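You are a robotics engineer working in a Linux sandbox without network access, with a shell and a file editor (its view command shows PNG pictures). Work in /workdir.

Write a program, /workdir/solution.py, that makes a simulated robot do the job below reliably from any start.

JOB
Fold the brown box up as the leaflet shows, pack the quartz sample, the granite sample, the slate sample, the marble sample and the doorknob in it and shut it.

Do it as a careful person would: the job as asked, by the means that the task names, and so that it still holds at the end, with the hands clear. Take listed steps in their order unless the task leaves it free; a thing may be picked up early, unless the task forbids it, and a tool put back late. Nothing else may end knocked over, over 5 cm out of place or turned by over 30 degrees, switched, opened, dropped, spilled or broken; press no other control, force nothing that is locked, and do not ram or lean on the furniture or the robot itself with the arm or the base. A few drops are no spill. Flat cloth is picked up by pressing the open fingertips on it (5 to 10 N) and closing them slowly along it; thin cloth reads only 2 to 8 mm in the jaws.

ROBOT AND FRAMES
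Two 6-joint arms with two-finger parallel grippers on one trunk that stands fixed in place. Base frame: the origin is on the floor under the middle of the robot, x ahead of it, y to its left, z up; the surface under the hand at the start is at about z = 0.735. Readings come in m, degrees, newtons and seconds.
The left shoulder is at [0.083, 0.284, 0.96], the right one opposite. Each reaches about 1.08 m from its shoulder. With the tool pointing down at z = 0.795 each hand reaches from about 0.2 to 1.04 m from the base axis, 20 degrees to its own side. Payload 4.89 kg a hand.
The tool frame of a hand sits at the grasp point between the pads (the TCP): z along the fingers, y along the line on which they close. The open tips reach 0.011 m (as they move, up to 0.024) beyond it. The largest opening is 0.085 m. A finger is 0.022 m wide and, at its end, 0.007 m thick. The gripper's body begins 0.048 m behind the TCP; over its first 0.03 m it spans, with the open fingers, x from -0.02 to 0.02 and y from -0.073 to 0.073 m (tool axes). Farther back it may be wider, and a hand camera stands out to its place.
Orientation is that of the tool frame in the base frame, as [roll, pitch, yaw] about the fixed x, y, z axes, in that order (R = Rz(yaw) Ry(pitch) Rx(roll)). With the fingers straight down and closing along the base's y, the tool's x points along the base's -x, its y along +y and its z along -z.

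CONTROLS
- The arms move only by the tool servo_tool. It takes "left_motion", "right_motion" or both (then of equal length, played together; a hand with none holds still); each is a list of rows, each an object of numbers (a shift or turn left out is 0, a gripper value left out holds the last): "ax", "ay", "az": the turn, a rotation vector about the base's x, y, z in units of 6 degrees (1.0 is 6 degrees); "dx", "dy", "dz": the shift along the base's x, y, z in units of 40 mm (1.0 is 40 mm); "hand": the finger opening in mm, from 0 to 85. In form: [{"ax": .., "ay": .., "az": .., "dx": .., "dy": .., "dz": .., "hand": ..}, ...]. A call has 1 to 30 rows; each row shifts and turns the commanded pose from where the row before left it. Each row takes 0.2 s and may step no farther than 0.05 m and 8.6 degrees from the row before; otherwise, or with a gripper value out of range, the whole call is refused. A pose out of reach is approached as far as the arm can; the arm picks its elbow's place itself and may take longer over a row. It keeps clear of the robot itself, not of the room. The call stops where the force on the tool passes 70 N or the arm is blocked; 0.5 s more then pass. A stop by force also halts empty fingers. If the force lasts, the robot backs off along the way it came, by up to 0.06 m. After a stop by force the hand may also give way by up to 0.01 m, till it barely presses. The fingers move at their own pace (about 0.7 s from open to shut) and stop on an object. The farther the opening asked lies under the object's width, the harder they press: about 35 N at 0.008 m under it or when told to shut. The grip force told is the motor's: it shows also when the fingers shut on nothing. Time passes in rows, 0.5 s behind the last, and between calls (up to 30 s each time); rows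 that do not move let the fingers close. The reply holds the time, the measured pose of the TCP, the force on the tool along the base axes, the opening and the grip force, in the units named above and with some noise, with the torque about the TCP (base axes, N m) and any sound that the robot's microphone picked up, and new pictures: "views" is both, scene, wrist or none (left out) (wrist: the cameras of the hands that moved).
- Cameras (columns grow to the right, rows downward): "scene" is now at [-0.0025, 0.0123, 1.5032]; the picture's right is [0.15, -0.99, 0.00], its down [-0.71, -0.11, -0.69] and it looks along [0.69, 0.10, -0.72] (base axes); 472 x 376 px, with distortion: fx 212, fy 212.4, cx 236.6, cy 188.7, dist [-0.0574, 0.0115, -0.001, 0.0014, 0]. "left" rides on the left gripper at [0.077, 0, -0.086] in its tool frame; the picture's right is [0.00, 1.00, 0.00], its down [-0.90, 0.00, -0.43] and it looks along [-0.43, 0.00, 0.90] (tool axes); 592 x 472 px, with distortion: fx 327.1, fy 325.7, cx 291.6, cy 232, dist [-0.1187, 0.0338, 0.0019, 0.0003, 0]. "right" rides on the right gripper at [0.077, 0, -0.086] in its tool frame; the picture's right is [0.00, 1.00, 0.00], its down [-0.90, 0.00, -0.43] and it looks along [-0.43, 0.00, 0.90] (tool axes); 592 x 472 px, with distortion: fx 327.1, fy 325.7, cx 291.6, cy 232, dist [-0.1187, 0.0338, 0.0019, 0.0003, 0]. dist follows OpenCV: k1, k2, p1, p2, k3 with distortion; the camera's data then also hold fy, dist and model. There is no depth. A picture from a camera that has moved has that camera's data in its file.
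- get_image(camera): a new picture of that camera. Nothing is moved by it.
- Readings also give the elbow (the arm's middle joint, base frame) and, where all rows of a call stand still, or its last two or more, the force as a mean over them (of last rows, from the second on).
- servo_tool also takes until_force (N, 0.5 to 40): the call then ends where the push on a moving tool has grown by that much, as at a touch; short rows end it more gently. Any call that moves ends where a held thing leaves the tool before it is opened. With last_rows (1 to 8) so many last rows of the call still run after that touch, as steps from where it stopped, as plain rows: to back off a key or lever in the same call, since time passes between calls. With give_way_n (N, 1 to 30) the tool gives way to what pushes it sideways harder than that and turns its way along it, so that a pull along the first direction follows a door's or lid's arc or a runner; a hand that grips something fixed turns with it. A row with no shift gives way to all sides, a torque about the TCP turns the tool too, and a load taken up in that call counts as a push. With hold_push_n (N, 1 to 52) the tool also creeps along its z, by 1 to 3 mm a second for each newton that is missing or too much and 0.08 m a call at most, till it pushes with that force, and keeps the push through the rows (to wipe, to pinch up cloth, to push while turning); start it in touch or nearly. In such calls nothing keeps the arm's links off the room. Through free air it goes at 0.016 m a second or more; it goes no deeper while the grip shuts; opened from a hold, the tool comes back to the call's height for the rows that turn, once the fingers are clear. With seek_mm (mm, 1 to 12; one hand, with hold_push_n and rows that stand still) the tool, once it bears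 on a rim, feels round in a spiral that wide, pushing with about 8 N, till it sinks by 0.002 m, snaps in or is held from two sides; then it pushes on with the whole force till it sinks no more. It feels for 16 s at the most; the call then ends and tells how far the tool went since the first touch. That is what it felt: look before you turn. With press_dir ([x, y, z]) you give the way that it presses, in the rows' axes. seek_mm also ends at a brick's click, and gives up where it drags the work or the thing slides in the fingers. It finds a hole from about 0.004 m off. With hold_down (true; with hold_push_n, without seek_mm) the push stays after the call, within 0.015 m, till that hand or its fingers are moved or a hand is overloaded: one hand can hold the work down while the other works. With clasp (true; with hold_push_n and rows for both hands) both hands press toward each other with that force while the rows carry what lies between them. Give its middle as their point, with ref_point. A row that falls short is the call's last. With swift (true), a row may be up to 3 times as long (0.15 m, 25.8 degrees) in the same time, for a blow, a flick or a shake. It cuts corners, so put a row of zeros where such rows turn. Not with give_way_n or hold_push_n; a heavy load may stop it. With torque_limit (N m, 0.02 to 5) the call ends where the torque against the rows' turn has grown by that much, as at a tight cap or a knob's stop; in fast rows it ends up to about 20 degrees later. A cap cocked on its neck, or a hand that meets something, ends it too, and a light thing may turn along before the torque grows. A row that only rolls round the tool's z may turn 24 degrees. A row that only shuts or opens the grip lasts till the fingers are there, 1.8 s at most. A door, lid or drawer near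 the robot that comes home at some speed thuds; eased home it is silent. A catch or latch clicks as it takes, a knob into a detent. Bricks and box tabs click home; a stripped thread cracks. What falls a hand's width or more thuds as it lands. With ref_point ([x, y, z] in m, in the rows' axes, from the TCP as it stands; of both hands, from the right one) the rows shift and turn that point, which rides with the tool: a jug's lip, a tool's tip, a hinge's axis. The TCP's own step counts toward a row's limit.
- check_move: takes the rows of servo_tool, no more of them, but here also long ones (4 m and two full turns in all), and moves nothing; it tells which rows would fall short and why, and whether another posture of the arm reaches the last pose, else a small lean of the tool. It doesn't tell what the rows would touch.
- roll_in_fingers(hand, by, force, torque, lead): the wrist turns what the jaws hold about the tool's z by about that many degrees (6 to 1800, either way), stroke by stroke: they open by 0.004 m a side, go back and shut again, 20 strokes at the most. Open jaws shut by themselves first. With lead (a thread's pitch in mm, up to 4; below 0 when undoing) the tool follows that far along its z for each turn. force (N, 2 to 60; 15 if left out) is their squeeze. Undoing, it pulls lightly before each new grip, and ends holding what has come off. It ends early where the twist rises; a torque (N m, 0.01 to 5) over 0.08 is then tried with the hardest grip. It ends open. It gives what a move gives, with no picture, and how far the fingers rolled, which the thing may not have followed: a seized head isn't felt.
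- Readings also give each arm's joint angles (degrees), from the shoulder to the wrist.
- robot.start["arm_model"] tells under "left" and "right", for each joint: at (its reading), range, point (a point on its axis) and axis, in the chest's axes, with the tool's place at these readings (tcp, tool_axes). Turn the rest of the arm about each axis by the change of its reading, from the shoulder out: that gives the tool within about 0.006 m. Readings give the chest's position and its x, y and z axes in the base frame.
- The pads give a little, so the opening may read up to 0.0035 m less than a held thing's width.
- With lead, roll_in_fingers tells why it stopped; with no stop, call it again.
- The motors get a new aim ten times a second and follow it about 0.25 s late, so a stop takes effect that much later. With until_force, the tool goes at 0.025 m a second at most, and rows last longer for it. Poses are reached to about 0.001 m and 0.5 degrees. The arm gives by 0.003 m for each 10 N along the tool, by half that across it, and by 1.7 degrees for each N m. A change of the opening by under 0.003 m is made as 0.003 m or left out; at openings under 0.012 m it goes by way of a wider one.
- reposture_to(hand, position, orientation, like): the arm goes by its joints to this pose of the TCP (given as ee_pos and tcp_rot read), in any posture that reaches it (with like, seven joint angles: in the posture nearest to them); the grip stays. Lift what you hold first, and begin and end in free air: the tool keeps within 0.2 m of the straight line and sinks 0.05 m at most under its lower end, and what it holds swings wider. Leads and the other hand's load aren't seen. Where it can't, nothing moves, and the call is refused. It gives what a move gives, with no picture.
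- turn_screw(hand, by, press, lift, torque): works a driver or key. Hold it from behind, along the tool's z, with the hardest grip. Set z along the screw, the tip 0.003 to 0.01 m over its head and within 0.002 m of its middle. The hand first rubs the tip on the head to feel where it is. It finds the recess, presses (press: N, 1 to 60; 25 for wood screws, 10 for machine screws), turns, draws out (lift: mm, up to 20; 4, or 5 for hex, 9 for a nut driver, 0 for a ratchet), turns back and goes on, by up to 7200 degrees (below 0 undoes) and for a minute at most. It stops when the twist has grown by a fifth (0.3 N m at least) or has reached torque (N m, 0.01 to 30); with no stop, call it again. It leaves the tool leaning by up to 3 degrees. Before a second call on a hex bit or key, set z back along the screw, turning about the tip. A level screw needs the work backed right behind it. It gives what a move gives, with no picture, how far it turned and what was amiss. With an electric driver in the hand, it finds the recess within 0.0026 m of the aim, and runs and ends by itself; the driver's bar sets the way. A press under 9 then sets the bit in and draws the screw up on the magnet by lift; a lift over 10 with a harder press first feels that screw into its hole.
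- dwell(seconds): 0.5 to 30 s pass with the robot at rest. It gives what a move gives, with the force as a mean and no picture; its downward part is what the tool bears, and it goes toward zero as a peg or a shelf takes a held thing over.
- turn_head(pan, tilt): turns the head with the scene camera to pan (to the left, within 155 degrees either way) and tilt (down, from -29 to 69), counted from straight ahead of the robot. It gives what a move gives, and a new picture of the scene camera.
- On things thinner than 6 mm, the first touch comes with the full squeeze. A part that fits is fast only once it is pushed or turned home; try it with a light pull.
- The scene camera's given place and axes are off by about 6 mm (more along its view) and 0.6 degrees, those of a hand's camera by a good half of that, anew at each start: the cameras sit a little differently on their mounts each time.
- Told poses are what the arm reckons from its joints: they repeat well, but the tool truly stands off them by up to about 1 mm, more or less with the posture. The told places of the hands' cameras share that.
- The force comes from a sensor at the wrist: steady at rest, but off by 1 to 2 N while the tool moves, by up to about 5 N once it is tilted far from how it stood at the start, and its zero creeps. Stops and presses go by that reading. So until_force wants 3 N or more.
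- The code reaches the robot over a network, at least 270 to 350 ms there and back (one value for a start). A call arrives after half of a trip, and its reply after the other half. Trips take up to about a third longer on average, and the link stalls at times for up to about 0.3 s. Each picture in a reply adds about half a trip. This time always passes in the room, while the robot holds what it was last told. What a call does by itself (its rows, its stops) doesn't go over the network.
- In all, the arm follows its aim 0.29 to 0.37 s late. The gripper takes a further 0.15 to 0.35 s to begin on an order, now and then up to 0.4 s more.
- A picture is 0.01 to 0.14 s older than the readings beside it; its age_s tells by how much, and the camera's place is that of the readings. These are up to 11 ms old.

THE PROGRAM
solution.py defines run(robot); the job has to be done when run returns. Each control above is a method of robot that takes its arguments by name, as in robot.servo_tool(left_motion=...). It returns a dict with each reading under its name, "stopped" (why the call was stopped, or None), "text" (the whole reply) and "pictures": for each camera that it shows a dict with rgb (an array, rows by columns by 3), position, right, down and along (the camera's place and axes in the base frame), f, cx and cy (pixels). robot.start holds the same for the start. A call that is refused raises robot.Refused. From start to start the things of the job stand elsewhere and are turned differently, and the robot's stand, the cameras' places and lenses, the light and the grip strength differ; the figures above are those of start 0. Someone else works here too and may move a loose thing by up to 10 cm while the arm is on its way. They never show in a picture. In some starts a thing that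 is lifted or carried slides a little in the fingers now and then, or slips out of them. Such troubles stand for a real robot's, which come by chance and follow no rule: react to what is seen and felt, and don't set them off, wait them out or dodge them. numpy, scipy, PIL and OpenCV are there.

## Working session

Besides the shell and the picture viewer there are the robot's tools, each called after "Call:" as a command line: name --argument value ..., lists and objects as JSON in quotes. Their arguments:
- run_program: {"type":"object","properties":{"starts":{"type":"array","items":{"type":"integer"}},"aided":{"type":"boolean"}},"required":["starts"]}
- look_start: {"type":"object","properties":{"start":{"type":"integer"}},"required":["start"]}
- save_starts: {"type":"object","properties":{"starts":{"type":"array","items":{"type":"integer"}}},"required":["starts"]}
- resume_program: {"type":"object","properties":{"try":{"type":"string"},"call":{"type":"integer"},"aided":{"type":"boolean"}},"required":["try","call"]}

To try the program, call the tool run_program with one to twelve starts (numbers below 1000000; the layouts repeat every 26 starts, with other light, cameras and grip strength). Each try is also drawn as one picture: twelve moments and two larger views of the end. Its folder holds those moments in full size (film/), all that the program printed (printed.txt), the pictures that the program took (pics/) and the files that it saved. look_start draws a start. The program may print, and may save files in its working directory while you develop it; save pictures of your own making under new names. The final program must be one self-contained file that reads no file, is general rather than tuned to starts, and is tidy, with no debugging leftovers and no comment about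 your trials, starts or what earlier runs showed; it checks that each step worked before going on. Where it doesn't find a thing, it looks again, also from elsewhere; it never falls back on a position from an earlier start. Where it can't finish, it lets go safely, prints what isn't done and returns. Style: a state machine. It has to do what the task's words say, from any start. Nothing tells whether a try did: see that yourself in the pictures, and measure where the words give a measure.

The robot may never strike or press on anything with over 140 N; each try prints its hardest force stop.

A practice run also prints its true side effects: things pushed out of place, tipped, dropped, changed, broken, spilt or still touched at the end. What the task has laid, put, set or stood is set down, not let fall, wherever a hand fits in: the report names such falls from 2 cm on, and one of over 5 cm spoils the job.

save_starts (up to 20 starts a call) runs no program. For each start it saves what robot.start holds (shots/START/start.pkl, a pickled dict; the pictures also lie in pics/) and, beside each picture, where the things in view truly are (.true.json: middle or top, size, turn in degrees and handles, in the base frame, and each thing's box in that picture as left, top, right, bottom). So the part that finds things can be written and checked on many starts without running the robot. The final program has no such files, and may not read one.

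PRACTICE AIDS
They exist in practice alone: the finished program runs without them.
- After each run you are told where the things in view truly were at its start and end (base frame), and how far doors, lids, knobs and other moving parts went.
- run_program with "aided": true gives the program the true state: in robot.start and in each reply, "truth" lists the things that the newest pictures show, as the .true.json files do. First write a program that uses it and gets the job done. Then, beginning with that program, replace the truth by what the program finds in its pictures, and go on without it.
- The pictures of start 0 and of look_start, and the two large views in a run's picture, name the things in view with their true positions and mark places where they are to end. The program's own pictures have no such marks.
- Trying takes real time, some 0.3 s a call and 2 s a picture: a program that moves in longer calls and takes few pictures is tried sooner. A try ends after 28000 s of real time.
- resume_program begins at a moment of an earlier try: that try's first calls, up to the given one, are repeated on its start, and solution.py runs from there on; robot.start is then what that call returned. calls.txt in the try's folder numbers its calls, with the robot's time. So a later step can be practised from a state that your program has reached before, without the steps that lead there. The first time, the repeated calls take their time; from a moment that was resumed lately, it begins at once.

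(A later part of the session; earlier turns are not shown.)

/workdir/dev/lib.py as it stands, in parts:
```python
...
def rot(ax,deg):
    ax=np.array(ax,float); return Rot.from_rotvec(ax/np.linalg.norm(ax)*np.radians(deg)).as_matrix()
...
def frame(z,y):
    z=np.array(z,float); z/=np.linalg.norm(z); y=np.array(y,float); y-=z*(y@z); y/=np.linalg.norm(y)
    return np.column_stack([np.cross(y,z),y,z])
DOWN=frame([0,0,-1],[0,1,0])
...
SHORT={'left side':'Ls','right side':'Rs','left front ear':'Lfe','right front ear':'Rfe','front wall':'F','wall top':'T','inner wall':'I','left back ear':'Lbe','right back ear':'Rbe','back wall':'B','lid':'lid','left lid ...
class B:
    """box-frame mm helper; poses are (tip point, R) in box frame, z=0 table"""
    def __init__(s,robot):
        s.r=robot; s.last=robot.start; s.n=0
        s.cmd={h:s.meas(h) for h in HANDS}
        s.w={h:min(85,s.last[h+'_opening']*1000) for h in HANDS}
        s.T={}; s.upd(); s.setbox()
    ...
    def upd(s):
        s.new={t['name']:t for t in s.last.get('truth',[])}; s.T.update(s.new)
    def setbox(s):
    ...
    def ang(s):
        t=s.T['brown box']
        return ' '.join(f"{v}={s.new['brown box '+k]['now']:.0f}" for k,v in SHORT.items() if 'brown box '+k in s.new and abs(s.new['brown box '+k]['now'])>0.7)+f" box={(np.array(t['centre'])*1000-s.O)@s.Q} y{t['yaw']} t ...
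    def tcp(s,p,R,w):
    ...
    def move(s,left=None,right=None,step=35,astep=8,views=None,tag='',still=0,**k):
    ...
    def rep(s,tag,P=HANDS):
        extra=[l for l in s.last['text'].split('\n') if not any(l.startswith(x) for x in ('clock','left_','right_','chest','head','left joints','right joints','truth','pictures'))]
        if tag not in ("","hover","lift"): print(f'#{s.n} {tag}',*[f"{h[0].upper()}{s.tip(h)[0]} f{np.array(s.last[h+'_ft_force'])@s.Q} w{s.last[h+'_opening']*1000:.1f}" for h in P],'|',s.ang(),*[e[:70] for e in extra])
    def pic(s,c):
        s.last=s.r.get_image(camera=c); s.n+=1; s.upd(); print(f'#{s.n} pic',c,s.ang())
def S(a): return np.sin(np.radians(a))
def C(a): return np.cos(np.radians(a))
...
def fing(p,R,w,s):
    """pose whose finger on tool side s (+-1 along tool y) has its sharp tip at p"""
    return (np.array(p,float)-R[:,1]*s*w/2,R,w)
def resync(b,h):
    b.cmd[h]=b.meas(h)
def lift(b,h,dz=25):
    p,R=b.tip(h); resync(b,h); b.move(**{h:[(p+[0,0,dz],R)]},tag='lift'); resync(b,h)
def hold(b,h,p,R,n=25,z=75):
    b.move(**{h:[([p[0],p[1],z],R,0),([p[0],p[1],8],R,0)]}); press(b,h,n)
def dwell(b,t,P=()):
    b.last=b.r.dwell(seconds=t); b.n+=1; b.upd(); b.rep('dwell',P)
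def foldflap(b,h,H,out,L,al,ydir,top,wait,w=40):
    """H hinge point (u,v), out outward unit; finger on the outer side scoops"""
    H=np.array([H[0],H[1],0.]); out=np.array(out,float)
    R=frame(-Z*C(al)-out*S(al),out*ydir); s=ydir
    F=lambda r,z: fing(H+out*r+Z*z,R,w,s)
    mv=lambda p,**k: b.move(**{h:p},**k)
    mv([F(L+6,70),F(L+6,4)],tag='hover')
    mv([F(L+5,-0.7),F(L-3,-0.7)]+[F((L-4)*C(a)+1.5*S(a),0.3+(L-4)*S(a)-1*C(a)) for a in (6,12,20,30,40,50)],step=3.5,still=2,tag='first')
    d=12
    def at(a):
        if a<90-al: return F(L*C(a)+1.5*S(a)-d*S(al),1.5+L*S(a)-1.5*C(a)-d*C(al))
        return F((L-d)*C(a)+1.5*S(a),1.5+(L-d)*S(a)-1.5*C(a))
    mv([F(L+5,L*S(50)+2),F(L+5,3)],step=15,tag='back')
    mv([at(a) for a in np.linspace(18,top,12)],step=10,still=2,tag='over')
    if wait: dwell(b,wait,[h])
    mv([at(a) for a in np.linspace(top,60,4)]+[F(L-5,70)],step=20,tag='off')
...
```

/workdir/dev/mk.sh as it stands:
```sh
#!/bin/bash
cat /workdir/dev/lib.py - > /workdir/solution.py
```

```bash
cd /workdir; python3 - <<'E'
s=open('dev/lib.py').read()
s=s[:s.index('def foldflap')]
s+='''
def foldflap(b,h,H,out,L,al,ydir,top,wait,w=40,pre=6.5,first=36,d=12):
    """H hinge point (u,v), out outward unit; finger on the outer side scoops"""
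    H=np.array([H[0],H[1],0.]); out=np.array(out,float)
    R=frame(-Z*C(al)-out*S(al),out*ydir); s=ydir
    F=lambda r,z: fing(H+out*r+Z*z,R,w,s)
    mv=lambda p,**k: b.move(**{h:p},**k)
    mv([F(L+7,70),F(L+7,4)],tag='hover')
    mv([F(L+5,-0.7),F(L-pre,-0.7)],step=3.5,still=3,tag='preload')
    mv([F((L-pre)*C(a)+1.5*S(a),0.3+(L-pre)*S(a)-1*C(a)) for a in np.linspace(0,first,7)[1:]],step=5,still=2,tag='first')
    def at(a):
        if a<90-al: return F(L*C(a)+1.5*S(a)-d*S(al),1.5+L*S(a)-1.5*C(a)-d*C(al))
        return F((L-d)*C(a)+1.5*S(a),1.5+(L-d)*S(a)-1.5*C(a))
    mv([F(L+6,L*S(first)),F(L+6,3)],step=15,tag='back')
    a0=np.degrees(np.arcsin((d*C(al)+3)/L))
    mv([at(a) for a in np.linspace(a0,top,12)],step=12,still=2,tag='over')
    if wait: dwell(b,wait)
    mv([at(a) for a in np.linspace(top,top-65,4)]+[F(L,L+25)],step=20,tag='off')
PTS=np.array([[x,sy*hw,-z] for x in (-11,11) for sy in (-1,1) for z in np.arange(0,50,1.) for hw in [np.interp(z,[0,25,60],[6.5,7.5,28])]])
def pusher(H,e,a,n,r,s,R,emax,amin,amax):
    q=PTS@R.T; ce=r+q@e; ca=s+q@a
    ok=(ce>0)&(ce<emax)&(ca>amin)&(ca<amax)
    return (H+r*e+s*a-(1.5+(q@n)[ok].max())*n,R,0)
def foldear(b,h,su,sv,R,top,sig=72,r=38,s=24,wait=0):
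    a=np.array([su*C(sig),0,S(sig)]); m=np.array([-su*S(sig),0,C(sig)]); H=np.array([su*76.5,sv*78.3,1.5])
    at=lambda t: pusher(H,sv*Y*C(t)+m*S(t),a,-sv*Y*S(t)+m*C(t),r,s,R,57,3,46)
    p=at(-20)[0]
    b.move(**{h:[([p[0],p[1],85],R,0),at(-20)]},tag='hover')
    b.move(**{h:[at(t) for t in np.linspace(-10,top,14)]},step=12,still=2+int(wait*5),tag='ear')
    p=at(top-85)[0]
    b.move(**{h:[at(top-20),at(top-40),at(top-60),at(top-85),([p[0],p[1],85],R,0)]},step=20,tag='off')
def nearside(b,h,top=128,wait=4,v=-30):
    R=rot(Y,-50)@DOWN; H=np.array([-76.5,v,1.5]); c=-11*R[:,0]
    def at(t,r=36): return (H+r*np.array([-C(t),0,S(t)])-1.5*np.array([S(t),0,C(t)])-c,R,0)
    lo=at(-22)[0]
    b.move(**{h:[(lo+[-22,0,90],R,0),(lo+[-22,0,0],R,0)]},tag='hover')
    b.move(**{h:[at(t) for t in np.linspace(-22,top,14)]},step=12,still=2,tag='near')
    if wait: dwell(b,wait)
    b.move(**{h:[at(110),at(90),at(60),(at(60)[0]+[-10,0,50],R,0)]},step=20,tag='off')
def drag(b,h,x,y,yaw):
    p=np.array([0,50,0.])
    b.move(**{h:[(p+[0,0,60],DOWN,85),(p+[0,0,6],DOWN,85)]},tag='hover')
    Q=rot(Z,yaw); d=(np.array([x,y,735.])+Q@p)-(b.O+b.Q@p); n=int(max(np.linalg.norm(d)/6,abs(yaw-b.yaw)/2))+1
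    rows=[dict(dx=0.)]*6+[dict(dx=d[0]/n/40,dy=d[1]/n/40,az=(yaw-b.yaw)/n/6)]*n+[dict(dx=0.)]*2
    b.last=b.r.servo_tool(**{h+'_motion':rows},hold_push_n=10); b.n+=1; b.upd(); resync(b,h); lift(b,h,40); b.rep('drag',[h]); b.setbox()
Rr=rot(X,40)@DOWN; Rl=rot(X,-35)@DOWN; RS=rot(Y,-15)@rot(X,30)@DOWN
'''
open('dev/lib.py','w').write(s)
E
dev/mk.sh <<'E'
def run(robot):
    b=B(robot)
    drag(b,'left',636,253,0)
    b.move(left=[([140,60,120],DOWN,40)])
    hold(b,'right',[-20,-10],Rr,35)
    foldflap(b,'left',[76.5,15],X,48,10,1,128,4)
    lift(b,'right',60)
    b.move(right=[([-140,-60,100],rot(Y,-50)@DOWN,0)],left=[([20,40,75],Rl,0)])
    hold(b,'left',[10,40],Rl,30)
    nearside(b,'right')
    foldear(b,'right',-1,-1,RS,145)
    foldear(b,'right',1,-1,RS,145)
    b.move(right=[([0,-150,100],rot(X,30)@DOWN,40)])
    b.pic('right')
    foldflap(b,'right',[0,-81.6],-Y,101.4,30,-1,100,0,pre=4.5,first=42)
    b.pic('right')
E
```

```text
(no output)
```

Call:
run_program --starts '[0]' --aided true

```text
start 0: the program ran to its end; ended at 109 s after 36 calls; force stops 0; side effects: sample box is still touched; picture: runs/016_start0/film.png
truly, at the start (base frame, m): brown box middle [0.674, 0.248, 0.736], turned -3.0 degrees; quartz sample middle [0.67, -0.091, 0.753], turned -90.0 degrees; brown box inside top [0.674, 0.25, 0.738], turned -3.0 degrees; granite sample middle [0.67, -0.023, 0.753], turned -90.0 degrees; slate sample middle [0.756, -0.091, 0.753], turned -90.0 degrees; marble sample middle [0.756, -0.023, 0.753], turned -90.0 degrees; doorknob middle [0.832, -0.057, 0.754], turned -90.0 degrees; brown box back wall middle [0.68, 0.354, 0.736], turned to -0.0 degrees (shut 90.0, open 0.0); brown box left back ear middle [0.58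, 0.359, 0.736], turned to 0.0 degrees (shut 90.0, open 0.0); brown box lid middle [0.687, 0.454, 0.736], turned to 0.0 degrees (shut 90.0, open 0.0); brown box left lid wing middle [0.596, 0.463, 0.736], turned to 0.0 degrees (shut 90.0, open 0.0); brown box right back ear middle [0.781, 0.347, 0.736], turned to 0.0 degrees (shut 90.0, open 0.0); brown box right lid wing middle [0.777, 0.452, 0.736], turned to 0.0 degrees (shut 90.0, open 0.0); brown box left side middle [0.574, 0.254, 0.736], turned to -0.0 degrees (shut 90.0, open 0.0); brown box lid flap middle [0.692, 0.55, 0.736], turned to 0.0 degrees (shut 90.0, open 0.0); blue swatch board middle [0.75, -0.057, 0.739], turned -90.0 degrees
truly, at the end (base frame, m): brown box middle [0.642, 0.253, 0.736], turned -1.0 degrees; quartz sample middle [0.67, -0.091, 0.753], turned -90.0 degrees; brown box inside top [0.642, 0.255, 0.738], turned -1.0 degrees; granite sample middle [0.67, -0.023, 0.753], turned -90.0 degrees; slate sample middle [0.756, -0.091, 0.753], turned -90.0 degrees; marble sample middle [0.756, -0.023, 0.753], turned -90.0 degrees; doorknob middle [0.832, -0.057, 0.754], turned -90.0 degrees; brown box back wall middle [0.643, 0.359, 0.736], turned to 0.0 degrees (shut 90.0, open 0.0); brown box right back ear middle [0.729, 0.357, 0.758], turned to 0.0 degrees (shut 90.0, open 0.0); brown box right side middle [0.728, 0.252, 0.759], turned to 65.7 degrees (shut 90.0, open 0.0); brown box left back ear middle [0.556, 0.359, 0.758], turned to 0.0 degrees (shut 90.0, open 0.0); brown box left side middle [0.555, 0.254, 0.758], turned to 65.0 degrees (shut 90.0, open 0.0); brown box right front ear middle [0.701, 0.166, 0.77], turned to 73.8 degrees (shut 90.0, open 0.0); brown box lid middle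 [0.644, 0.459, 0.736], turned to -0.0 degrees (shut 90.0, open 0.0); brown box inner wall middle [0.64, 0.093, 0.737], turned to -0.0 degrees (shut 90.0, open 0.0); brown box left front ear middle [0.579, 0.167, 0.77], turned to 73.1 degrees (shut 90.0, open 0.0)
truly, parts that move: brown box back wall turns from 90 (shut) to 0 (open) degrees: -0 at the start, -0 to -0 on the way, 0 at the end; brown box left back ear turns from 90 (shut) to 0 (open) degrees: 0 at the start, 0 to 0 on the way, 0 at the end; brown box lid turns from 90 (shut) to 0 (open) degrees: 0 at the start, 0 to 0 on the way, -0 at the end; brown box left lid wing turns from 90 (shut) to 0 (open) degrees: 0 at the start, 0 to 0 on the way, 0 at the end; brown box right back ear turns from 90 (shut) to 0 (open) degrees: 0 at the start, 0 to 0 on the way, 0 at the end; brown box right lid wing turns from 90 (shut) to 0 (open) degrees: 0 at the start, 0 to 0 on the way, 0 at the end; brown box left side turns from 90 (shut) to 0 (open) degrees: -0 at the start, -0 to 120.9 on the way, 65 at the end; brown box lid flap turns from 90 (shut) to 0 (open) degrees: 0 at the start, 0 to 0 on the way, 0 at the end
box [674. 248. 735.] -3.4
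#3 drag L[-41.3  52.7  37.7] f[ 0.1 -0.8  0.2] w85.1 |  box=[-34.2   2.    2. ] y-1.0 t0
box [640. 252. 735.] -0.8
#6 press R[-19.7  -9.7   5.2] f[-5.2 -4.3 35.3] w0.0 |  box=[0. 0. 1.] y-1.0 t0
#8 preload L[102.2  15.5   4.4] f[11.1 -1.7 -0.7] w42.3 |  box=[-0.  1.  1.] y-1.0 t0
#9 first L[94.1 15.6 29.6] f[10.  -0.7  1.3] w42.0 | Rs=33 box=[-0.  1.  1.] y-1.0 t0
#10 back L[110.6  15.4   6.9] f[-0.4 -0.5  0.1] w40.9 | Rs=12 box=[-0.  1.  1.] y-1.0 t0
#11 over L[37.  15.  36.9] f[ 1.5 -0.5  4.1] w41.2 | Rs=121 box=[-0.  1.  1.] y-1.0 t0
#12 dwell | Rs=122 box=[-0.  1.  1.] y-1.0 t0
#13 off L[103.7  15.3  76.4] f[-1.  -0.8 -0.6] w40.9 | Rs=70 box=[-0.  1.  1.] y-1.0 t0
#17 press L[10.9 40.   3.7] f[-6.  -1.2 31. ] w0.0 | Rs=70 box=[-0.  1.  1.] y-1.0 t0
#19 near R[-63.4 -30.6  26.9] f[-4.3  0.5  3.3] w0.0 | Ls=121 Rs=70 box=[1. 1. 1.] y-1.0 t0
#20 dwell | Ls=121 Rs=70 box=[1. 1. 1.] y-1.0 t0
#21 off R[-112.9  -31.3   74.3] f[-0.3  0.4  2.1] w0.0 | Ls=70 Rs=70 box=[2. 1. 1.] y-1.0 t0
#23 ear R[-52.9 -56.1  35.8] f[ 1.1 -1.5  0.8] w0.0 | Ls=67 Rs=70 Lfe=139 box=[2. 1. 1.] y-1.0 t0
#24 off R[ -58.8 -108.5   86.7] f[ 0.5 -0.5  0.8] w0.0 | Ls=65 Rs=70 Lfe=73 box=[2. 1. 1.] y-1.0 t0
#26 ear R[ 55.7 -53.9  35.1] f[-0.1 -1.7  1.6] w0.0 | Ls=65 Rs=68 Lfe=73 Rfe=138 box=[2. 1. 1.] y-1.0 t0
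#27 off R[  59.  -108.4   85.4] f[ 0.5 -0.7  0.5] w0.0 | Ls=65 Rs=66 Rfe=74 box=[2. 1. 1.] y-1.0 t0
#29 pic right Ls=65 Rs=66 Lfe=73 Rfe=74 box=[2. 1. 1.] y-1.0 t0
#31 preload R[   0.7 -163.1   12.5] f[ 0.3 -4.2  6.1] w40.3 | Rs=66 Lfe=73 Rfe=74 box=[2. 1. 1.] y-1.0 t0
#32 first R[   0.4 -137.5   74.7] f[ 1.1 -1.2  0.3] w40.0 | Rs=66 Lfe=73 Rfe=74 box=[2. 1. 1.] y-1.0 t0
#33 back R[   0.2 -172.3   13.5] f[0.3 0.  0.9] w40.0 | Ls=65 Rs=66 Lfe=73 box=[2. 1. 1.] y-1.0 t0
#34 over R[ -0.2 -50.9 100.7] f[ 1.4 -0.4 -0.1] w40.0 | Ls=65 Rs=66 Lfe=73 Rfe=74 box=[2. 1. 1.] y-1.0 t0
#35 off R[   0.1 -166.9  137.2] f[ 0.9 -0.6  0.4] w40.0 | Ls=65 Rs=66 Lfe=73 Rfe=74 box=[2. 1. 1.] y-1.0 t0
#36 pic right Ls=65 Rs=66 Lfe=73 Rfe=74 box=[2. 1. 1.] y-1.0 t0
```

```bash
cd /workdir; python3 - <<'E'
s=open('dev/lib.py').read()
s=s.replace('''        return ' '.join(f"{v}={s.new['brown box '+k]['now']:.0f}" for k,v in SHORT.items() if 'brown box '+k in s.new and abs(s.new['brown box '+k]['now'])>0.7)+f" box={(np.array(t['centre'])*1000-s.O)@s.Q} y{t['yaw']} t{t['tilt']}"''',
'''        d=np.round((np.array(t['centre'])*1000-s.O)@s.Q).astype(int)
        return ' '.join(f"{v}={s.new['brown box '+k]['now']:.0f}" if 'brown box '+k in s.new else v+'?' for k,v in SHORT.items() if v in s.show)+f" b{d}"''')
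s=s.replace("s.r=robot; s.last=robot.start; s.n=0","s.r=robot; s.last=robot.start; s.n=0; s.show='Ls Rs Lfe Rfe F T I'.split()")
s=s.replace("pre=6.5,first=36,d=12):","pre=6.5,first=36,d=12,al0=5):")
s=s.replace("R=frame(-Z*C(al)-out*S(al),out*ydir); s=ydir","R=frame(-Z*C(al0)-out*S(al0),out*ydir); s=ydir")
s=s.replace("    mv([F(L+6,L*S(first)),F(L+6,3)],step=15,tag='back')","    mv([F(L+6,L*S(first))],step=15); R=frame(-Z*C(al)-out*S(al),out*ydir)\n    mv([F(L+6,5)],step=15,tag='back')")
s=s.replace("a0=np.degrees(np.arcsin((d*C(al)+3)/L))","a0=np.degrees(np.arcsin((d*C(al)+4)/L))")
open('dev/lib.py','w').write(s)
E
dev/mk.sh <<'E'
def run(robot):
    b=B(robot)
    b.move(right=[([0,-120,110],rot(X,10)@DOWN,40)],views='both')
    print([k[-14:] for k in b.new])
    foldflap(b,'right',[0,-81.6],-Y,101.4,30,-1,100,0,pre=4.5,first=42)
    b.pic('right')
    print([k[-14:] for k in b.new])
    b.pic('scene')
    print([k[-14:] for k in b.new])
E
python3 - <<'E'
from PIL import Image
a=Image.open('/workdir/runs/016_start0/pics/'+sorted(f for f in __import__('os').listdir('/workdir/runs/016_start0/pics') if f.endswith('right.png'))[1]); a.save('/workdir/dev/t.png')
E
```

```text
(no output)
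```

Call:
resume_program --try "016_start0" --call 29 --aided true

```text
start 0: the program ran to its end; ended at 112 s after 10 calls; force stops 0; side effects: sample box is still touched; picture: runs/017_start0/film.png
truly, at the start (base frame, m): brown box middle [0.674, 0.248, 0.736], turned -3.0 degrees; quartz sample middle [0.67, -0.091, 0.753], turned -90.0 degrees; brown box inside top [0.674, 0.25, 0.738], turned -3.0 degrees; granite sample middle [0.67, -0.023, 0.753], turned -90.0 degrees; slate sample middle [0.756, -0.091, 0.753], turned -90.0 degrees; marble sample middle [0.756, -0.023, 0.753], turned -90.0 degrees; doorknob middle [0.832, -0.057, 0.754], turned -90.0 degrees; brown box back wall middle [0.68, 0.354, 0.736], turned to -0.0 degrees (shut 90.0, open 0.0); brown box left back ear middle [0.58, 0.359, 0.736], turned to 0.0 degrees (shut 90.0, open 0.0); brown box lid middle [0.687, 0.454, 0.736], turned to 0.0 degrees (shut 90.0, open 0.0); brown box left lid wing middle [0.596, 0.463, 0.736], turned to 0.0 degrees (shut 90.0, open 0.0); brown box right back ear middle [0.781, 0.347, 0.736], turned to 0.0 degrees (shut 90.0, open 0.0); brown box right lid wing middle [0.777, 0.452, 0.736], turned to 0.0 degrees (shut 90.0, open 0.0); brown box left side middle [0.574, 0.254, 0.736], turned to -0.0 degrees (shut 90.0, open 0.0); brown box lid flap middle [0.692, 0.55, 0.736], turned to 0.0 degrees (shut 90.0, open 0.0); blue swatch board middle [0.75, -0.057, 0.739], turned -90.0 degrees
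truly, at the end (base frame, m): brown box middle [0.642, 0.254, 0.736], turned -1.0 degrees; quartz sample middle [0.67, -0.091, 0.753], turned -90.0 degrees; brown box inside top [0.642, 0.256, 0.738], turned -1.0 degrees; granite sample middle [0.67, -0.023, 0.753], turned -90.0 degrees; slate sample middle [0.756, -0.091, 0.753], turned -90.0 degrees; marble sample middle [0.756, -0.023, 0.753], turned -90.0 degrees; doorknob middle [0.832, -0.057, 0.754], turned -90.0 degrees; brown box back wall middle [0.643, 0.36, 0.736], turned to 0.0 degrees (shut 90.0, open 0.0); brown box right back ear middle [0.729, 0.358, 0.758], turned to 0.0 degrees (shut 90.0, open 0.0); brown box right side middle [0.728, 0.253, 0.759], turned to 65.7 degrees (shut 90.0, open 0.0); brown box inner wall middle [0.64, 0.117, 0.791], turned to 1.4 degrees (shut 90.0, open 0.0); brown box left back ear middle [0.557, 0.36, 0.758], turned to 0.0 degrees (shut 90.0, open 0.0); brown box left side middle [0.555, 0.255, 0.758], turned to 65.0 degrees (shut 90.0, open 0.0); brown box wall top middle [0.641, 0.132, 0.769], turned to 16.5 degrees (shut 90.0, open 0.0); brown box right front ear middle [0.702, 0.167, 0.77], turned to 73.8 degrees (shut 90.0, open 0.0); brown box front wall middle [0.641, 0.153, 0.751], turned to 37.8 degrees (shut 90.0, open 0.0)
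truly, parts that move: brown box back wall turns from 90 (shut) to 0 (open) degrees: -0 at the start, -0 to -0 on the way, 0 at the end; brown box left back ear turns from 90 (shut) to 0 (open) degrees: 0 at the start, 0 to 0 on the way, 0 at the end; brown box lid turns from 90 (shut) to 0 (open) degrees: 0 at the start, 0 to 0 on the way, -0 at the end; brown box left lid wing turns from 90 (shut) to 0 (open) degrees: 0 at the start, 0 to 0 on the way, 0 at the end; brown box right back ear turns from 90 (shut) to 0 (open) degrees: 0 at the start, 0 to 0 on the way, 0 at the end; brown box right lid wing turns from 90 (shut) to 0 (open) degrees: 0 at the start, 0 to 0 on the way, 0 at the end; brown box left side turns from 90 (shut) to 0 (open) degrees: -0 at the start, -0 to 120.9 on the way, 65 at the end; brown box lid flap turns from 90 (shut) to 0 (open) degrees: 0 at the start, 0 to 0 on the way, 0 at the end
box [642. 253. 735.] -0.8
['brown box', 'quartz sample', 'own box inside', 'granite sample', 'slate sample', 'marble sample', 'doorknob', ' box back wall', 'right back ear', 'box right side', ' left back ear', ' box left side', 'ight front ear', 'left front ear', 'n box wall top', 'box front wall']
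#3 preload R[   0.8 -161.1    2. ] f[ 0.7 -6.9  2.3] w41.2 | Ls? Rs=66 Lfe=73 Rfe=74 F=-0 T=-0 I=-0 b[0 0 1]
#4 first R[  -0.1 -134.4   65.4] f[ 0.1  0.1 -0.4] w40.0 | Ls? Rs=66 Lfe=73 Rfe=74 F=3 T=-1 I=-1 b[0 1 1]
#6 back R[   0.2 -171.4   14.8] f[ 1.5 -0.4  1.2] w40.0 | Ls=65 Rs=66 Lfe? Rfe=74 F=3 T=-1 I=-1 b[0 1 1]
#7 over R[ -0.2 -50.   99.2] f[ 0.9 -1.3  2.1] w40.0 | Ls? Rs=66 Lfe=85 Rfe=84 F=77 T=35 I=11 b[0 1 1]
#8 off R[  -0.3 -165.6  135.3] f[1.8 0.2 0.6] w40.0 | Ls=65 Rs=66 Lfe? Rfe=74 F=38 T=16 I=1 b[0 1 1]
#9 pic right Ls=65 Rs=66 Lfe? Rfe=74 F=38 T=16 I=1 b[0 1 1]
['brown box', 'quartz sample', 'own box inside', 'granite sample', 'slate sample', 'marble sample', 'doorknob', ' box back wall', 'right back ear', 'box right side', 'box inner wall', ' left back ear', ' box left side', 'n box wall top', 'ight front ear', 'box front wall']
#10 pic scene Ls=65 Rs=66 Lfe? Rfe=74 F=38 T=16 I=1 b[0 1 1]
['brown box', 'quartz sample', 'own box inside', 'granite sample', 'slate sample', 'marble sample', 'doorknob', ' box back wall', 'right back ear', 'box right side', 'box inner wall', ' left back ear', ' box left side', 'n box wall top', 'ight front ear', 'box front wall']
```

View /workdir/dev/t.png

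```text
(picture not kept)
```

```bash
cd /workdir
dev/mk.sh <<'E'
def run(robot):
    b=B(robot)
    def up(f,t,l,w=46,r=33):
        R=rot(X,l)@DOWN; a=f+t
        n=np.array([0,S(a),C(a)])
        P=np.array([0,-81.6-48.2*C(f)-r*C(a),1.5+48.2*S(f)+r*S(a)])-n*(1.5+max(0,7*S(a+l)))
        return fing(P,R,w,1)
    def lo(l,h,w): return fing([0,-83.1,h],rot(X,l)@DOWN,w,-1)
    p=up(20,17,40)
    b.move(right=[(p[0]+[0,-25,80],p[1],46),(p[0]+[0,-25,0],p[1],46),up(30,17,40)],tag='hover')
    b.move(right=[up(50,17,45),up(70,20,50),up(85,28,55),lo(55,36,46)],step=12,still=2,tag='A')
    b.move(right=[lo(45,30,46)],step=6,astep=4,still=2,tag='B')
    b.move(right=[lo(35,25,46)],step=6,astep=4,still=2,tag='C')
    b.move(right=[lo(22,22,46)],step=6,astep=4,still=2,tag='D')
    b.move(right=[lo(10,22,36)],step=6,astep=4,still=2,tag='E')
    b.move(right=[lo(0,22,26)],step=6,astep=4,still=2,tag='F')
    b.move(right=[lo(0,22,16)],step=2,still=3,tag='G')
    b.move(right=[([0,-78.2,22],DOWN,0)],step=2,still=6,tag='H',views='wrist')
    b.move(right=[([0,-78.2,22],DOWN,40)],still=5,tag='open')
    b.move(right=[([0,-78.2,130],DOWN,40)],still=5,tag='up',views='wrist')
E
```

```text
(no output)
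```

Call:
resume_program --try "017_start0" --call 39 --aided true

```text
start 0: the program ran to its end; ended at 140 s after 11 calls; force stops 0; side effects: sample box is still touched; picture: runs/018_start0/film.png
truly, at the start (base frame, m): brown box middle [0.674, 0.248, 0.736], turned -3.0 degrees; quartz sample middle [0.67, -0.091, 0.753], turned -90.0 degrees; brown box inside top [0.674, 0.25, 0.738], turned -3.0 degrees; granite sample middle [0.67, -0.023, 0.753], turned -90.0 degrees; slate sample middle [0.756, -0.091, 0.753], turned -90.0 degrees; marble sample middle [0.756, -0.023, 0.753], turned -90.0 degrees; doorknob middle [0.832, -0.057, 0.754], turned -90.0 degrees; brown box back wall middle [0.68, 0.354, 0.736], turned to -0.0 degrees (shut 90.0, open 0.0); brown box left back ear middle [0.58, 0.359, 0.736], turned to 0.0 degrees (shut 90.0, open 0.0); brown box lid middle [0.687, 0.454, 0.736], turned to 0.0 degrees (shut 90.0, open 0.0); brown box left lid wing middle [0.596, 0.463, 0.736], turned to 0.0 degrees (shut 90.0, open 0.0); brown box right back ear middle [0.781, 0.347, 0.736], turned to 0.0 degrees (shut 90.0, open 0.0); brown box right lid wing middle [0.777, 0.452, 0.736], turned to 0.0 degrees (shut 90.0, open 0.0); brown box left side middle [0.574, 0.254, 0.736], turned to -0.0 degrees (shut 90.0, open 0.0); brown box lid flap middle [0.692, 0.55, 0.736], turned to 0.0 degrees (shut 90.0, open 0.0); blue swatch board middle [0.75, -0.057, 0.739], turned -90.0 degrees
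truly, at the end (base frame, m): brown box middle [0.642, 0.254, 0.736], turned -1.0 degrees; quartz sample middle [0.67, -0.091, 0.753], turned -90.0 degrees; brown box inside top [0.642, 0.255, 0.738], turned -1.0 degrees; granite sample middle [0.671, -0.017, 0.753], turned -91.0 degrees; slate sample middle [0.756, -0.091, 0.753], turned -90.0 degrees; marble sample middle [0.756, -0.023, 0.753], turned -90.0 degrees; doorknob middle [0.832, -0.057, 0.754], turned -90.0 degrees; brown box inner wall middle [0.641, 0.159, 0.805], turned to 1.1 degrees (shut 90.0, open 0.0); brown box back wall middle [0.643, 0.359, 0.736], turned to 0.0 degrees (shut 90.0, open 0.0); brown box wall top middle [0.641, 0.148, 0.78], turned to 54.1 degrees (shut 90.0, open 0.0); brown box front wall middle [0.641, 0.159, 0.757], turned to 58.0 degrees (shut 90.0, open 0.0); brown box right back ear middle [0.728, 0.358, 0.759], turned to 0.0 degrees (shut 90.0, open 0.0); brown box right side middle [0.727, 0.253, 0.759], turned to 70.2 degrees (shut 90.0, open 0.0); brown box left front ear middle [0.584, 0.174, 0.769], turned to 86.6 degrees (shut 90.0, open 0.0); brown box right front ear middle [0.698, 0.173, 0.769], turned to 86.7 degrees (shut 90.0, open 0.0); brown box left back ear middle [0.558, 0.36, 0.759], turned to 0.0 degrees (shut 90.0, open 0.0)
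truly, parts that move: brown box back wall turns from 90 (shut) to 0 (open) degrees: -0 at the start, -0 to -0 on the way, 0 at the end; brown box left back ear turns from 90 (shut) to 0 (open) degrees: 0 at the start, 0 to 0 on the way, 0 at the end; brown box lid turns from 90 (shut) to 0 (open) degrees: 0 at the start, 0 to 0 on the way, 0 at the end; brown box left lid wing turns from 90 (shut) to 0 (open) degrees: 0 at the start, 0 to 0 on the way, 0 at the end; brown box right back ear turns from 90 (shut) to 0 (open) degrees: 0 at the start, 0 to 0 on the way, 0 at the end; brown box right lid wing turns from 90 (shut) to 0 (open) degrees: 0 at the start, 0 to 0 on the way, 0 at the end; brown box left side turns from 90 (shut) to 0 (open) degrees: -0 at the start, -0 to 65 on the way, 65 at the end; brown box lid flap turns from 90 (shut) to 0 (open) degrees: 0 at the start, 0 to 0 on the way, 0 at the end
box [642. 254. 735.] -0.8
#2 A R[ -0.1 -70.3  55.7] f[ 2.2 -2.5  4.2] w46.5 | Ls? Rs=66 Lfe=108 Rfe=108 F=96 T=27 I=7 b[0 0 1]
#3 B R[  0.2 -66.8  49.4] f[ 2.6 -2.5  7.6] w46.8 | Ls? Rs=67 Lfe=120 Rfe=120 F=99 T=37 I=11 b[0 0 1]
#4 C R[  0.3 -64.4  45.2] f[ 0.3 -2.1 13.3] w47.6 | Ls? Rs=70 Lfe=133 Rfe=133 F=101 T=49 I=13 b[0 0 1]
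#5 D R[  0.1 -59.1  46.6] f[-2.4  1.3 27.3] w50.1 | Ls? Rs=73 Lfe=140 Rfe=140 F=101 T=54 I=14 b[0 0 1]
#6 E R[  0.3 -58.7  49.5] f[-5.1  8.2 40.5] w40.9 | Ls? Rs=75 Lfe=143 Rfe=144 F=100 T=58 I=14 b[0 0 1]
#7 F R[  0.1 -60.2  52.9] f[-4.9 10.9 50.9] w29.1 | Ls? Rs=77 Lfe=146 Rfe=146 F=99 T=63 I=12 b[0 0 1]
#8 G R[  0.3 -67.9  50.6] f[-4.   8.8 49.5] w18.8 | Ls? Rs=86 Lfe=147 Rfe=147 F=88 T=93 I=-3 b[0 0 1]
#9 H R[  1.  -70.8  50. ] f[-3.4  8.9 48.4] w5.9 | Ls? Rs=87 Lfe=147 Rfe=147 F=87 T=96 I=-6 b[0 0 1]
#10 open R[  0.9 -78.1  32.2] f[ 3.5 -0.7 10.8] w61.9 | Ls? Rs=82 Lfe=134 Rfe=133 F=83 T=93 I=-1 b[0 0 1]
#11 up R[ -0.8 -78.4  86.1] f[ 0.2 -0.4 -1. ] w41.2 | Ls? Rs=70 Lfe=87 Rfe=87 F=58 T=54 I=1 b[0 0 1] stopped in row 3 (right hand): the held thing left the tool; the comma
```

```bash
cd /workdir
python3 - <<'E'
s=open('dev/lib.py').read()
s=s.replace("np.linspace(a0,top,12)","np.linspace(a0,top,15)").replace("np.linspace(top,top-65,4)]+[F(L,L+25)]","np.linspace(top,min(top-65,70),6)]+[F(L,L+25)]")
s=s.replace("mv([F((L-pre)*C(a)+1.5*S(a),0.3+(L-pre)*S(a)-1*C(a)) for a in np.linspace(0,first,7)[1:]]","mv([F((L-pre-ramp*a/first)*C(a)+1.5*S(a),0.3+(L-pre-ramp*a/first)*S(a)-1*C(a)) for a in np.linspace(0,first,7)[1:]]").replace("al0=5):","al0=5,ramp=0):")
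s=s[:s.index('def foldear')]+'''def foldear(b,h,su,sv,R,top,sig=90,r=38,s=24,wait=0,t0=-45):
    a=np.array([su*C(sig),0,S(sig)]); m=np.array([-su*S(sig),0,C(sig)]); H=np.array([su*76.5,sv*78.3,1.5])
    at=lambda t: pusher(H,sv*Y*C(t)+m*S(t),a,-sv*Y*S(t)+m*C(t),r,s,R,57,3,46)
    p=at(t0)[0]
    b.move(**{h:[([p[0],p[1],85],R,0),at(t0)]},tag='hover')
    b.move(**{h:[at(t) for t in np.linspace(t0,top,17)[1:]]},step=12,still=2+int(wait*5),tag='ear')
    p=at(60)[0]
    b.move(**{h:[at(t) for t in np.linspace(top,60,6)[1:]]+[([p[0],p[1],85],R,0)]},step=20,tag='off')
def nearside(b,h,top=128,wait=4,v=-30):
    H=np.array([-76.5,v,1.5])
    def at(t,r=36):
        R=rot(Y,-np.interp(t,[90,160],[50,20]))@DOWN
        return (H+r*np.array([-C(t),0,S(t)])-1.5*np.array([S(t),0,C(t)])+11*R[:,0],R,0)
    lo,R,_=at(-22)
    b.move(**{h:[(lo+[-22,0,90],R,0),(lo+[-22,0,0],R,0)]},tag='hover')
    b.move(**{h:[at(t) for t in np.linspace(-22,top,17)]},step=12,still=2,tag='near')
    if wait: dwell(b,wait)
    b.move(**{h:[at(t) for t in np.linspace(top,75,5)[1:]]+[(at(75)[0]+[-10,0,50],R,0)]},step=20,tag='off')
def roll(b):
    def up(f,t,l,w=46,r=33):
        R=rot(X,l)@DOWN; a=f+t
        n=np.array([0,S(a),C(a)])
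        P=np.array([0,-81.6-48.2*C(f)-r*C(a),1.5+48.2*S(f)+r*S(a)])-n*(1.5+max(0,7*S(a+l)))
        return fing(P,R,w,1)
    def lo(l,h,w): return fing([0,-83.1,h],rot(X,l)@DOWN,w,-1)
    p=up(30,8,28)
    b.move(right=[(p[0]+[0,-25,80],p[1],46),(p[0]+[0,-25,0],p[1],46),up(36,10,30)],tag='hover')
    b.move(right=[up(55,12,40),up(72,18,50),up(85,28,55),lo(55,36,46)],step=12,still=2,tag='A')
    for tag,p in (('B',lo(45,30,46)),('C',lo(35,25,46)),('D',lo(22,22,46)),('E',lo(10,22,36)),('F',lo(0,22,26))):
        b.move(right=[p],step=6,astep=4,still=2,tag=tag)
        if b.last['right_ft_force'][2]>30: return
    b.move(right=[([0,-78.2,22],DOWN,0)],step=2,still=6,tag='H',views='wrist')
    b.move(right=[([0,-78.2,22],DOWN,40)],still=5,tag='open')
    b.move(right=[([0,-78.2,130],DOWN,40)],still=5,tag='up',views='wrist')
'''+s[s.index('def drag'):]
open('dev/lib.py','w').write(s)
E
dev/mk.sh <<'E'
def run(robot):
    b=B(robot); b.show='Ls Rs Lfe Rfe Rbe'.split()
    b.move(left=[([140,60,120],DOWN,40)])
    hold(b,'right',[-25,-30],Rr,35)
    foldflap(b,'left',[76.5,30],X,48,10,1,167,8)
    lift(b,'right',60)
    b.move(right=[([-140,-60,100],rot(Y,-50)@DOWN,0)],left=[([20,40,75],Rl,0)])
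    hold(b,'left',[10,40],Rl,35)
    nearside(b,'right',167,8,-40)
    foldear(b,'right',-1,-1,RS,160)
    foldear(b,'right',1,-1,RS,160)
    b.show='Ls Rs Lfe Rfe F T I'.split()
    b.move(right=[([0,-120,110],rot(X,10)@DOWN,40)],views='both')
    foldflap(b,'right',[0,-81.6],-Y,101.4,30,-1,88,0,pre=7,first=42,ramp=1.5)
    roll(b)
E
```

```text
(no output)
```

Call:
resume_program --try "016_start0" --call 3 --aided true

```text
start 0: the program ran to its end; ended at 147 s after 43 calls; force stops 0; side effects: sample box is still touched; picture: runs/019_start0/film.png
truly, at the start (base frame, m): brown box middle [0.674, 0.248, 0.736], turned -3.0 degrees; quartz sample middle [0.67, -0.091, 0.753], turned -90.0 degrees; brown box inside top [0.674, 0.25, 0.738], turned -3.0 degrees; granite sample middle [0.67, -0.023, 0.753], turned -90.0 degrees; slate sample middle [0.756, -0.091, 0.753], turned -90.0 degrees; marble sample middle [0.756, -0.023, 0.753], turned -90.0 degrees; doorknob middle [0.832, -0.057, 0.754], turned -90.0 degrees; brown box back wall middle [0.68, 0.354, 0.736], turned to -0.0 degrees (shut 90.0, open 0.0); brown box left back ear middle [0.58, 0.359, 0.736], turned to 0.0 degrees (shut 90.0, open 0.0); brown box lid middle [0.687, 0.454, 0.736], turned to 0.0 degrees (shut 90.0, open 0.0); brown box left lid wing middle [0.596, 0.463, 0.736], turned to 0.0 degrees (shut 90.0, open 0.0); brown box right back ear middle [0.781, 0.347, 0.736], turned to 0.0 degrees (shut 90.0, open 0.0); brown box right lid wing middle [0.777, 0.452, 0.736], turned to 0.0 degrees (shut 90.0, open 0.0); brown box left side middle [0.574, 0.254, 0.736], turned to -0.0 degrees (shut 90.0, open 0.0); brown box lid flap middle [0.692, 0.55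, 0.736], turned to 0.0 degrees (shut 90.0, open 0.0); blue swatch board middle [0.75, -0.057, 0.739], turned -90.0 degrees
truly, at the end (base frame, m): brown box middle [0.642, 0.254, 0.736], turned 0.0 degrees; quartz sample middle [0.67, -0.091, 0.753], turned -90.0 degrees; brown box inside top [0.642, 0.255, 0.738], turned 0.0 degrees; granite sample middle [0.67, -0.023, 0.753], turned -90.0 degrees; slate sample middle [0.756, -0.091, 0.753], turned -90.0 degrees; marble sample middle [0.756, -0.023, 0.753], turned -90.0 degrees; doorknob middle [0.832, -0.057, 0.754], turned -90.0 degrees; brown box back wall middle [0.642, 0.36, 0.737], turned to 0.2 degrees (shut 90.0, open 0.0); brown box right side middle [0.72, 0.253, 0.761], turned to 84.4 degrees (shut 90.0, open 0.0); brown box right back ear middle [0.736, 0.354, 0.759], turned to -33.5 degrees (shut 90.0, open 0.0); brown box left side middle [0.562, 0.254, 0.76], turned to 82.4 degrees (shut 90.0, open 0.0); brown box left back ear middle [0.551, 0.357, 0.759], turned to -24.7 degrees (shut 90.0, open 0.0); brown box left front ear middle [0.59, 0.171, 0.764], turned to 80.9 degrees (shut 90.0, open 0.0); brown box right front ear middle [0.691, 0.171, 0.763], turned to 80.7 degrees (shut 90.0, open 0.0); brown box front wall middle [0.641, 0.148, 0.736], turned to -0.0 degrees (shut 90.0, open 0.0); brown box lid middle [0.643, 0.46, 0.737], turned to -0.2 degrees (shut 90.0, open 0.0)
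truly, parts that move: brown box back wall turns from 90 (shut) to 0 (open) degrees: -0 at the start, -0 to 0.2 on the way, 0.2 at the end; brown box left back ear turns from 90 (shut) to 0 (open) degrees: 0 at the start, -48.8 to 0 on the way, -24.7 at the end; brown box lid turns from 90 (shut) to 0 (open) degrees: 0 at the start, -0.2 to 0 on the way, -0.2 at the end; brown box left lid wing turns from 90 (shut) to 0 (open) degrees: 0 at the start, 0 to 0 on the way, 0 at the end; brown box right back ear turns from 90 (shut) to 0 (open) degrees: 0 at the start, -63.7 to 0 on the way, -33.5 at the end; brown box right lid wing turns from 90 (shut) to 0 (open) degrees: 0 at the start, 0 to 0 on the way, 0 at the end; brown box left side turns from 90 (shut) to 0 (open) degrees: -0 at the start, -0 to 151.8 on the way, 82.4 at the end; brown box lid flap turns from 90 (shut) to 0 (open) degrees: 0 at the start, 0 to 0 on the way, 0 at the end
f[-1.  -0.6 -0.4] w40.9 | Ls=0 Rs=11 Lfe=0 Rfe=0 Rbe=0 b[0 1 1]
#9 over L[27.9 29.4 23.1] f[ 7.6  0.1 16. ] w42.3 | Ls=0 Rs=146 Lfe=0 Rfe=-25 Rbe=-25 b[0 1 1]
#10 dwell | Ls=0 Rs=156 Lfe=-0 Rfe=-64 Rbe=-64 b[0 1 1]
#11 off L[105.   29.4  76.5] f[-0.7 -1.   0. ] w40.9 | Ls=0 Rs=92 Lfe=-0 Rfe=-34 Rbe=-34 b[0 1 1]
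#15 press L[10.3 39.7  3.7] f[-6.9 -2.3 36.3] w0.0 | Ls=0 Rs=92 Lfe=0 Rfe=-34 Rbe=-34 b[0 1 1]
#17 near R[-53.3 -38.9  19.4] f[-8.1 -1.3 14.2] w0.0 | Ls=146 Rs=92 Lfe=-26 Rfe? Rbe=-34 b[1 1 1]
#18 dwell | Ls=152 Rs=92 Lfe=-49 Rfe? Rbe=-34 b[1 1 1]
#19 off R[-103.8  -40.4   78.2] f[-0.2 -0.7  2.2] w0.0 | Ls=90 Rs=92 Lfe=-25 Rfe=-34 Rbe=-34 b[1 1 1]
#21 ear R[-47.7 -47.7  26.1] f[ 2.  -0.6  0.5] w0.0 | Ls=83 Rs=92 Lfe=153 Rfe? Rbe=-34 b[1 1 1]
#22 off R[ -48.2 -106.9   85. ] f[ 1.2 -0.3  0. ] w0.0 | Ls=82 Rs=92 Lfe=81 Rfe? Rbe=-34 b[1 1 1]
#24 ear R[ 52.3 -46.9  26.1] f[ 0.4 -0.8  1.2] w0.0 | Ls=82 Rs=85 Lfe=81 Rfe=153 Rbe=-34 b[1 1 1]
#25 off R[  50.6 -107.7   85.2] f[ 1.  -0.4  0.8] w0.0 | Ls=82 Rs=84 Lfe? Rfe=81 Rbe=-34 b[1 1 1]
#28 preload R[   1.1 -159.5    1.9] f[  0.  -10.5   2. ] w41.7 | Ls=82 Rs=84 Lfe=81 Rfe=81 F=-0 T=-0 I=-0 b[1 2 1]
#29 first R[   0.5 -131.3   63. ] f[-0.4 -1.  -0.7] w40.0 | Ls=82 Rs=84 Lfe=81 Rfe=81 F=0 T=3 I=-2 b[1 2 1]
#31 back R[   0.7 -171.    14.7] f[1.3 0.4 0.1] w40.0 | Ls=82 Rs=84 Lfe=81 Rfe? F=0 T=3 I=-2 b[1 2 1]
#32 over R[  0.2 -68.8 100.2] f[ 0.5 -0.3  0.7] w40.0 | Ls=82 Rs=84 Lfe=81 Rfe=81 F=-0 T=3 I? b[2 2 1]
#33 off R[   0.5 -165.6  135.8] f[ 1.  -0.2 -0.4] w40.0 | Ls=82 Rs=84 Lfe=81 Rfe=81 F? T? I=-2 b[2 2 1]
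#35 A R[  0.4 -70.   53.9] f[ 1.1 -0.9  1.4] w45.9 | Ls=82 Rs=84 Lfe=81 Rfe=81 F=-0 T=3 I=-2 b[2 2 1]
#36 B R[  0.3 -66.9  45.4] f[ 1.7 -0.1  1.2] w45.9 | Ls=82 Rs=84 Lfe=81 Rfe=81 F=-0 T=3 I=-2 b[2 2 1]
#37 C R[  0.8 -64.6  37.6] f[ 0.3 -0.9  0.4] w45.9 | Ls=82 Rs=84 Lfe=81 Rfe=81 F=-0 T=3 I=-2 b[2 2 1]
#38 D R[  0.3 -62.3  29.7] f[ 0.9 -0.7  0.8] w45.9 | Ls=82 Rs=84 Lfe=81 Rfe=81 F=-0 T=3 I=-2 b[2 2 1]
#39 E R[  0.4 -65.7  24.4] f[0.7 0.  0.8] w36.1 | Ls=82 Rs=84 Lfe=81 Rfe=81 F=-0 T=3 I=-2 b[2 2 1]
#40 F R[  0.6 -70.4  21.6] f[ 0.7  0.2 -0.6] w26.0 | Ls=82 Rs=84 Lfe=81 Rfe=81 F=-0 T=3 I=-2 b[2 2 1]
#41 H R[  0.6 -78.4  21.7] f[ 0.1  0.5 -0.6] w0.0 | Ls=82 Rs=84 Lfe=81 Rfe=81 F=-0 T=3 I=-2 b[2 2 1]
#42 open R[  0.8 -78.5  21.9] f[ 0.9  0.9 -0.7] w40.0 | Ls=82 Rs=84 Lfe=81 Rfe=81 F=-0 T=3 I=-2 b[2 2 1]
#43 up R[  0.  -78.6 129.1] f[-0.2 -0.1 -1.6] w40.0 | Ls=82 Rs=84 Lfe=81 Rfe=81 F=-0 T? I? b[2 2 1]
```

```bash
cd /workdir
python3 - <<'E'
s=open('dev/lib.py').read()
s=s.replace("def roll(b):",'''def nudge(b,h,su,R,v=-50,top=97):
    at=lambda t: pusher(np.array([su*76.5,v,1.5]),np.array([su*C(t),0,S(t)]),Y,np.array([-su*S(t),0,C(t)]),36,0,R,48,-40,40)
    p=at(65)[0]
    b.move(**{h:[([p[0],p[1],85],R,0),at(65)]},tag='hover')
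    b.move(**{h:[at(80),at(top)]},step=6,still=3,tag='nudge')
    b.move(**{h:[at(70),([p[0],p[1],85],R,0)]},step=15,tag='off')
def edgelift(b,h,sv,top,r=85,u=-60,wait=0):
    R=rot(Y,-50)@DOWN; H=np.array([u,sv*81.6,1.5])
    def at(t):
        n=np.array([0,-sv*S(t),C(t)])
        return (H+r*np.array([0,sv*C(t),S(t)])-(1.5+7*S(max(t,0)))*n+11*R[:,0],R,0)
    lo=at(-11)[0]
    b.move(**{h:[(lo+[-35,0,100],R,0),(lo+[-35,0,0],R,0)]},tag='hover')
    b.move(**{h:[at(t) for t in np.linspace(-11,top,12)]},step=16,still=2,tag='edge')
    if wait: dwell(b,wait)
    b.move(**{h:[at(t) for t in np.linspace(top,top*.4,5)[1:]]+[(at(top*.4)[0]+[-35,0,0],R,0),(at(top*.4)[0]+[-35,0,50],R,0)]},step=20,tag='off')
def roll(b,u=-15):''')
s=s.replace("P=np.array([0,-81.6-48.2","P=np.array([u,-81.6-48.2").replace("fing([0,-83.1,h]","fing([u,-83.1,h]").replace("[0,-78.2,","[u,-78.2,")
s=s.replace("    for tag,p in (('B'","    if b.new.get('brown box front wall',dict(now=90))['now']<40: return\n    for tag,p in (('B'")
open('dev/lib.py','w').write(s)
E
dev/mk.sh <<'E'
def run(robot):
    b=B(robot); b.show='Ls Rs Lfe Rfe Rbe'.split(); q=b.rep
    drag(b,'left',594,228,0)
    b.rep=lambda *a: None
    b.move(left=[([140,60,120],DOWN,40)])
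    hold(b,'right',[-18,-30],Rr,35)
    foldflap(b,'left',[76.5,30],X,48,10,1,165,8)
    lift(b,'right',60)
    b.move(right=[([-140,-60,100],rot(Y,-50)@DOWN,0)],left=[([20,40,75],Rl,0)])
    hold(b,'left',[10,40],Rl,35)
    nearside(b,'right',167,8,-40)
    foldear(b,'right',-1,-1,RS,160)
    foldear(b,'right',1,-1,RS,160)
    b.rep=q; b.rep('ears',[]); b.setbox()
    nudge(b,'right',1,RS); nudge(b,'right',-1,RS)
    b.show='Ls Rs Lfe Rfe F T I'.split()
    b.move(right=[([-20,-120,110],rot(X,10)@DOWN,0)],views='both')
    edgelift(b,'right',-1,85)
    roll(b)
E
```

```text
(no output)
```

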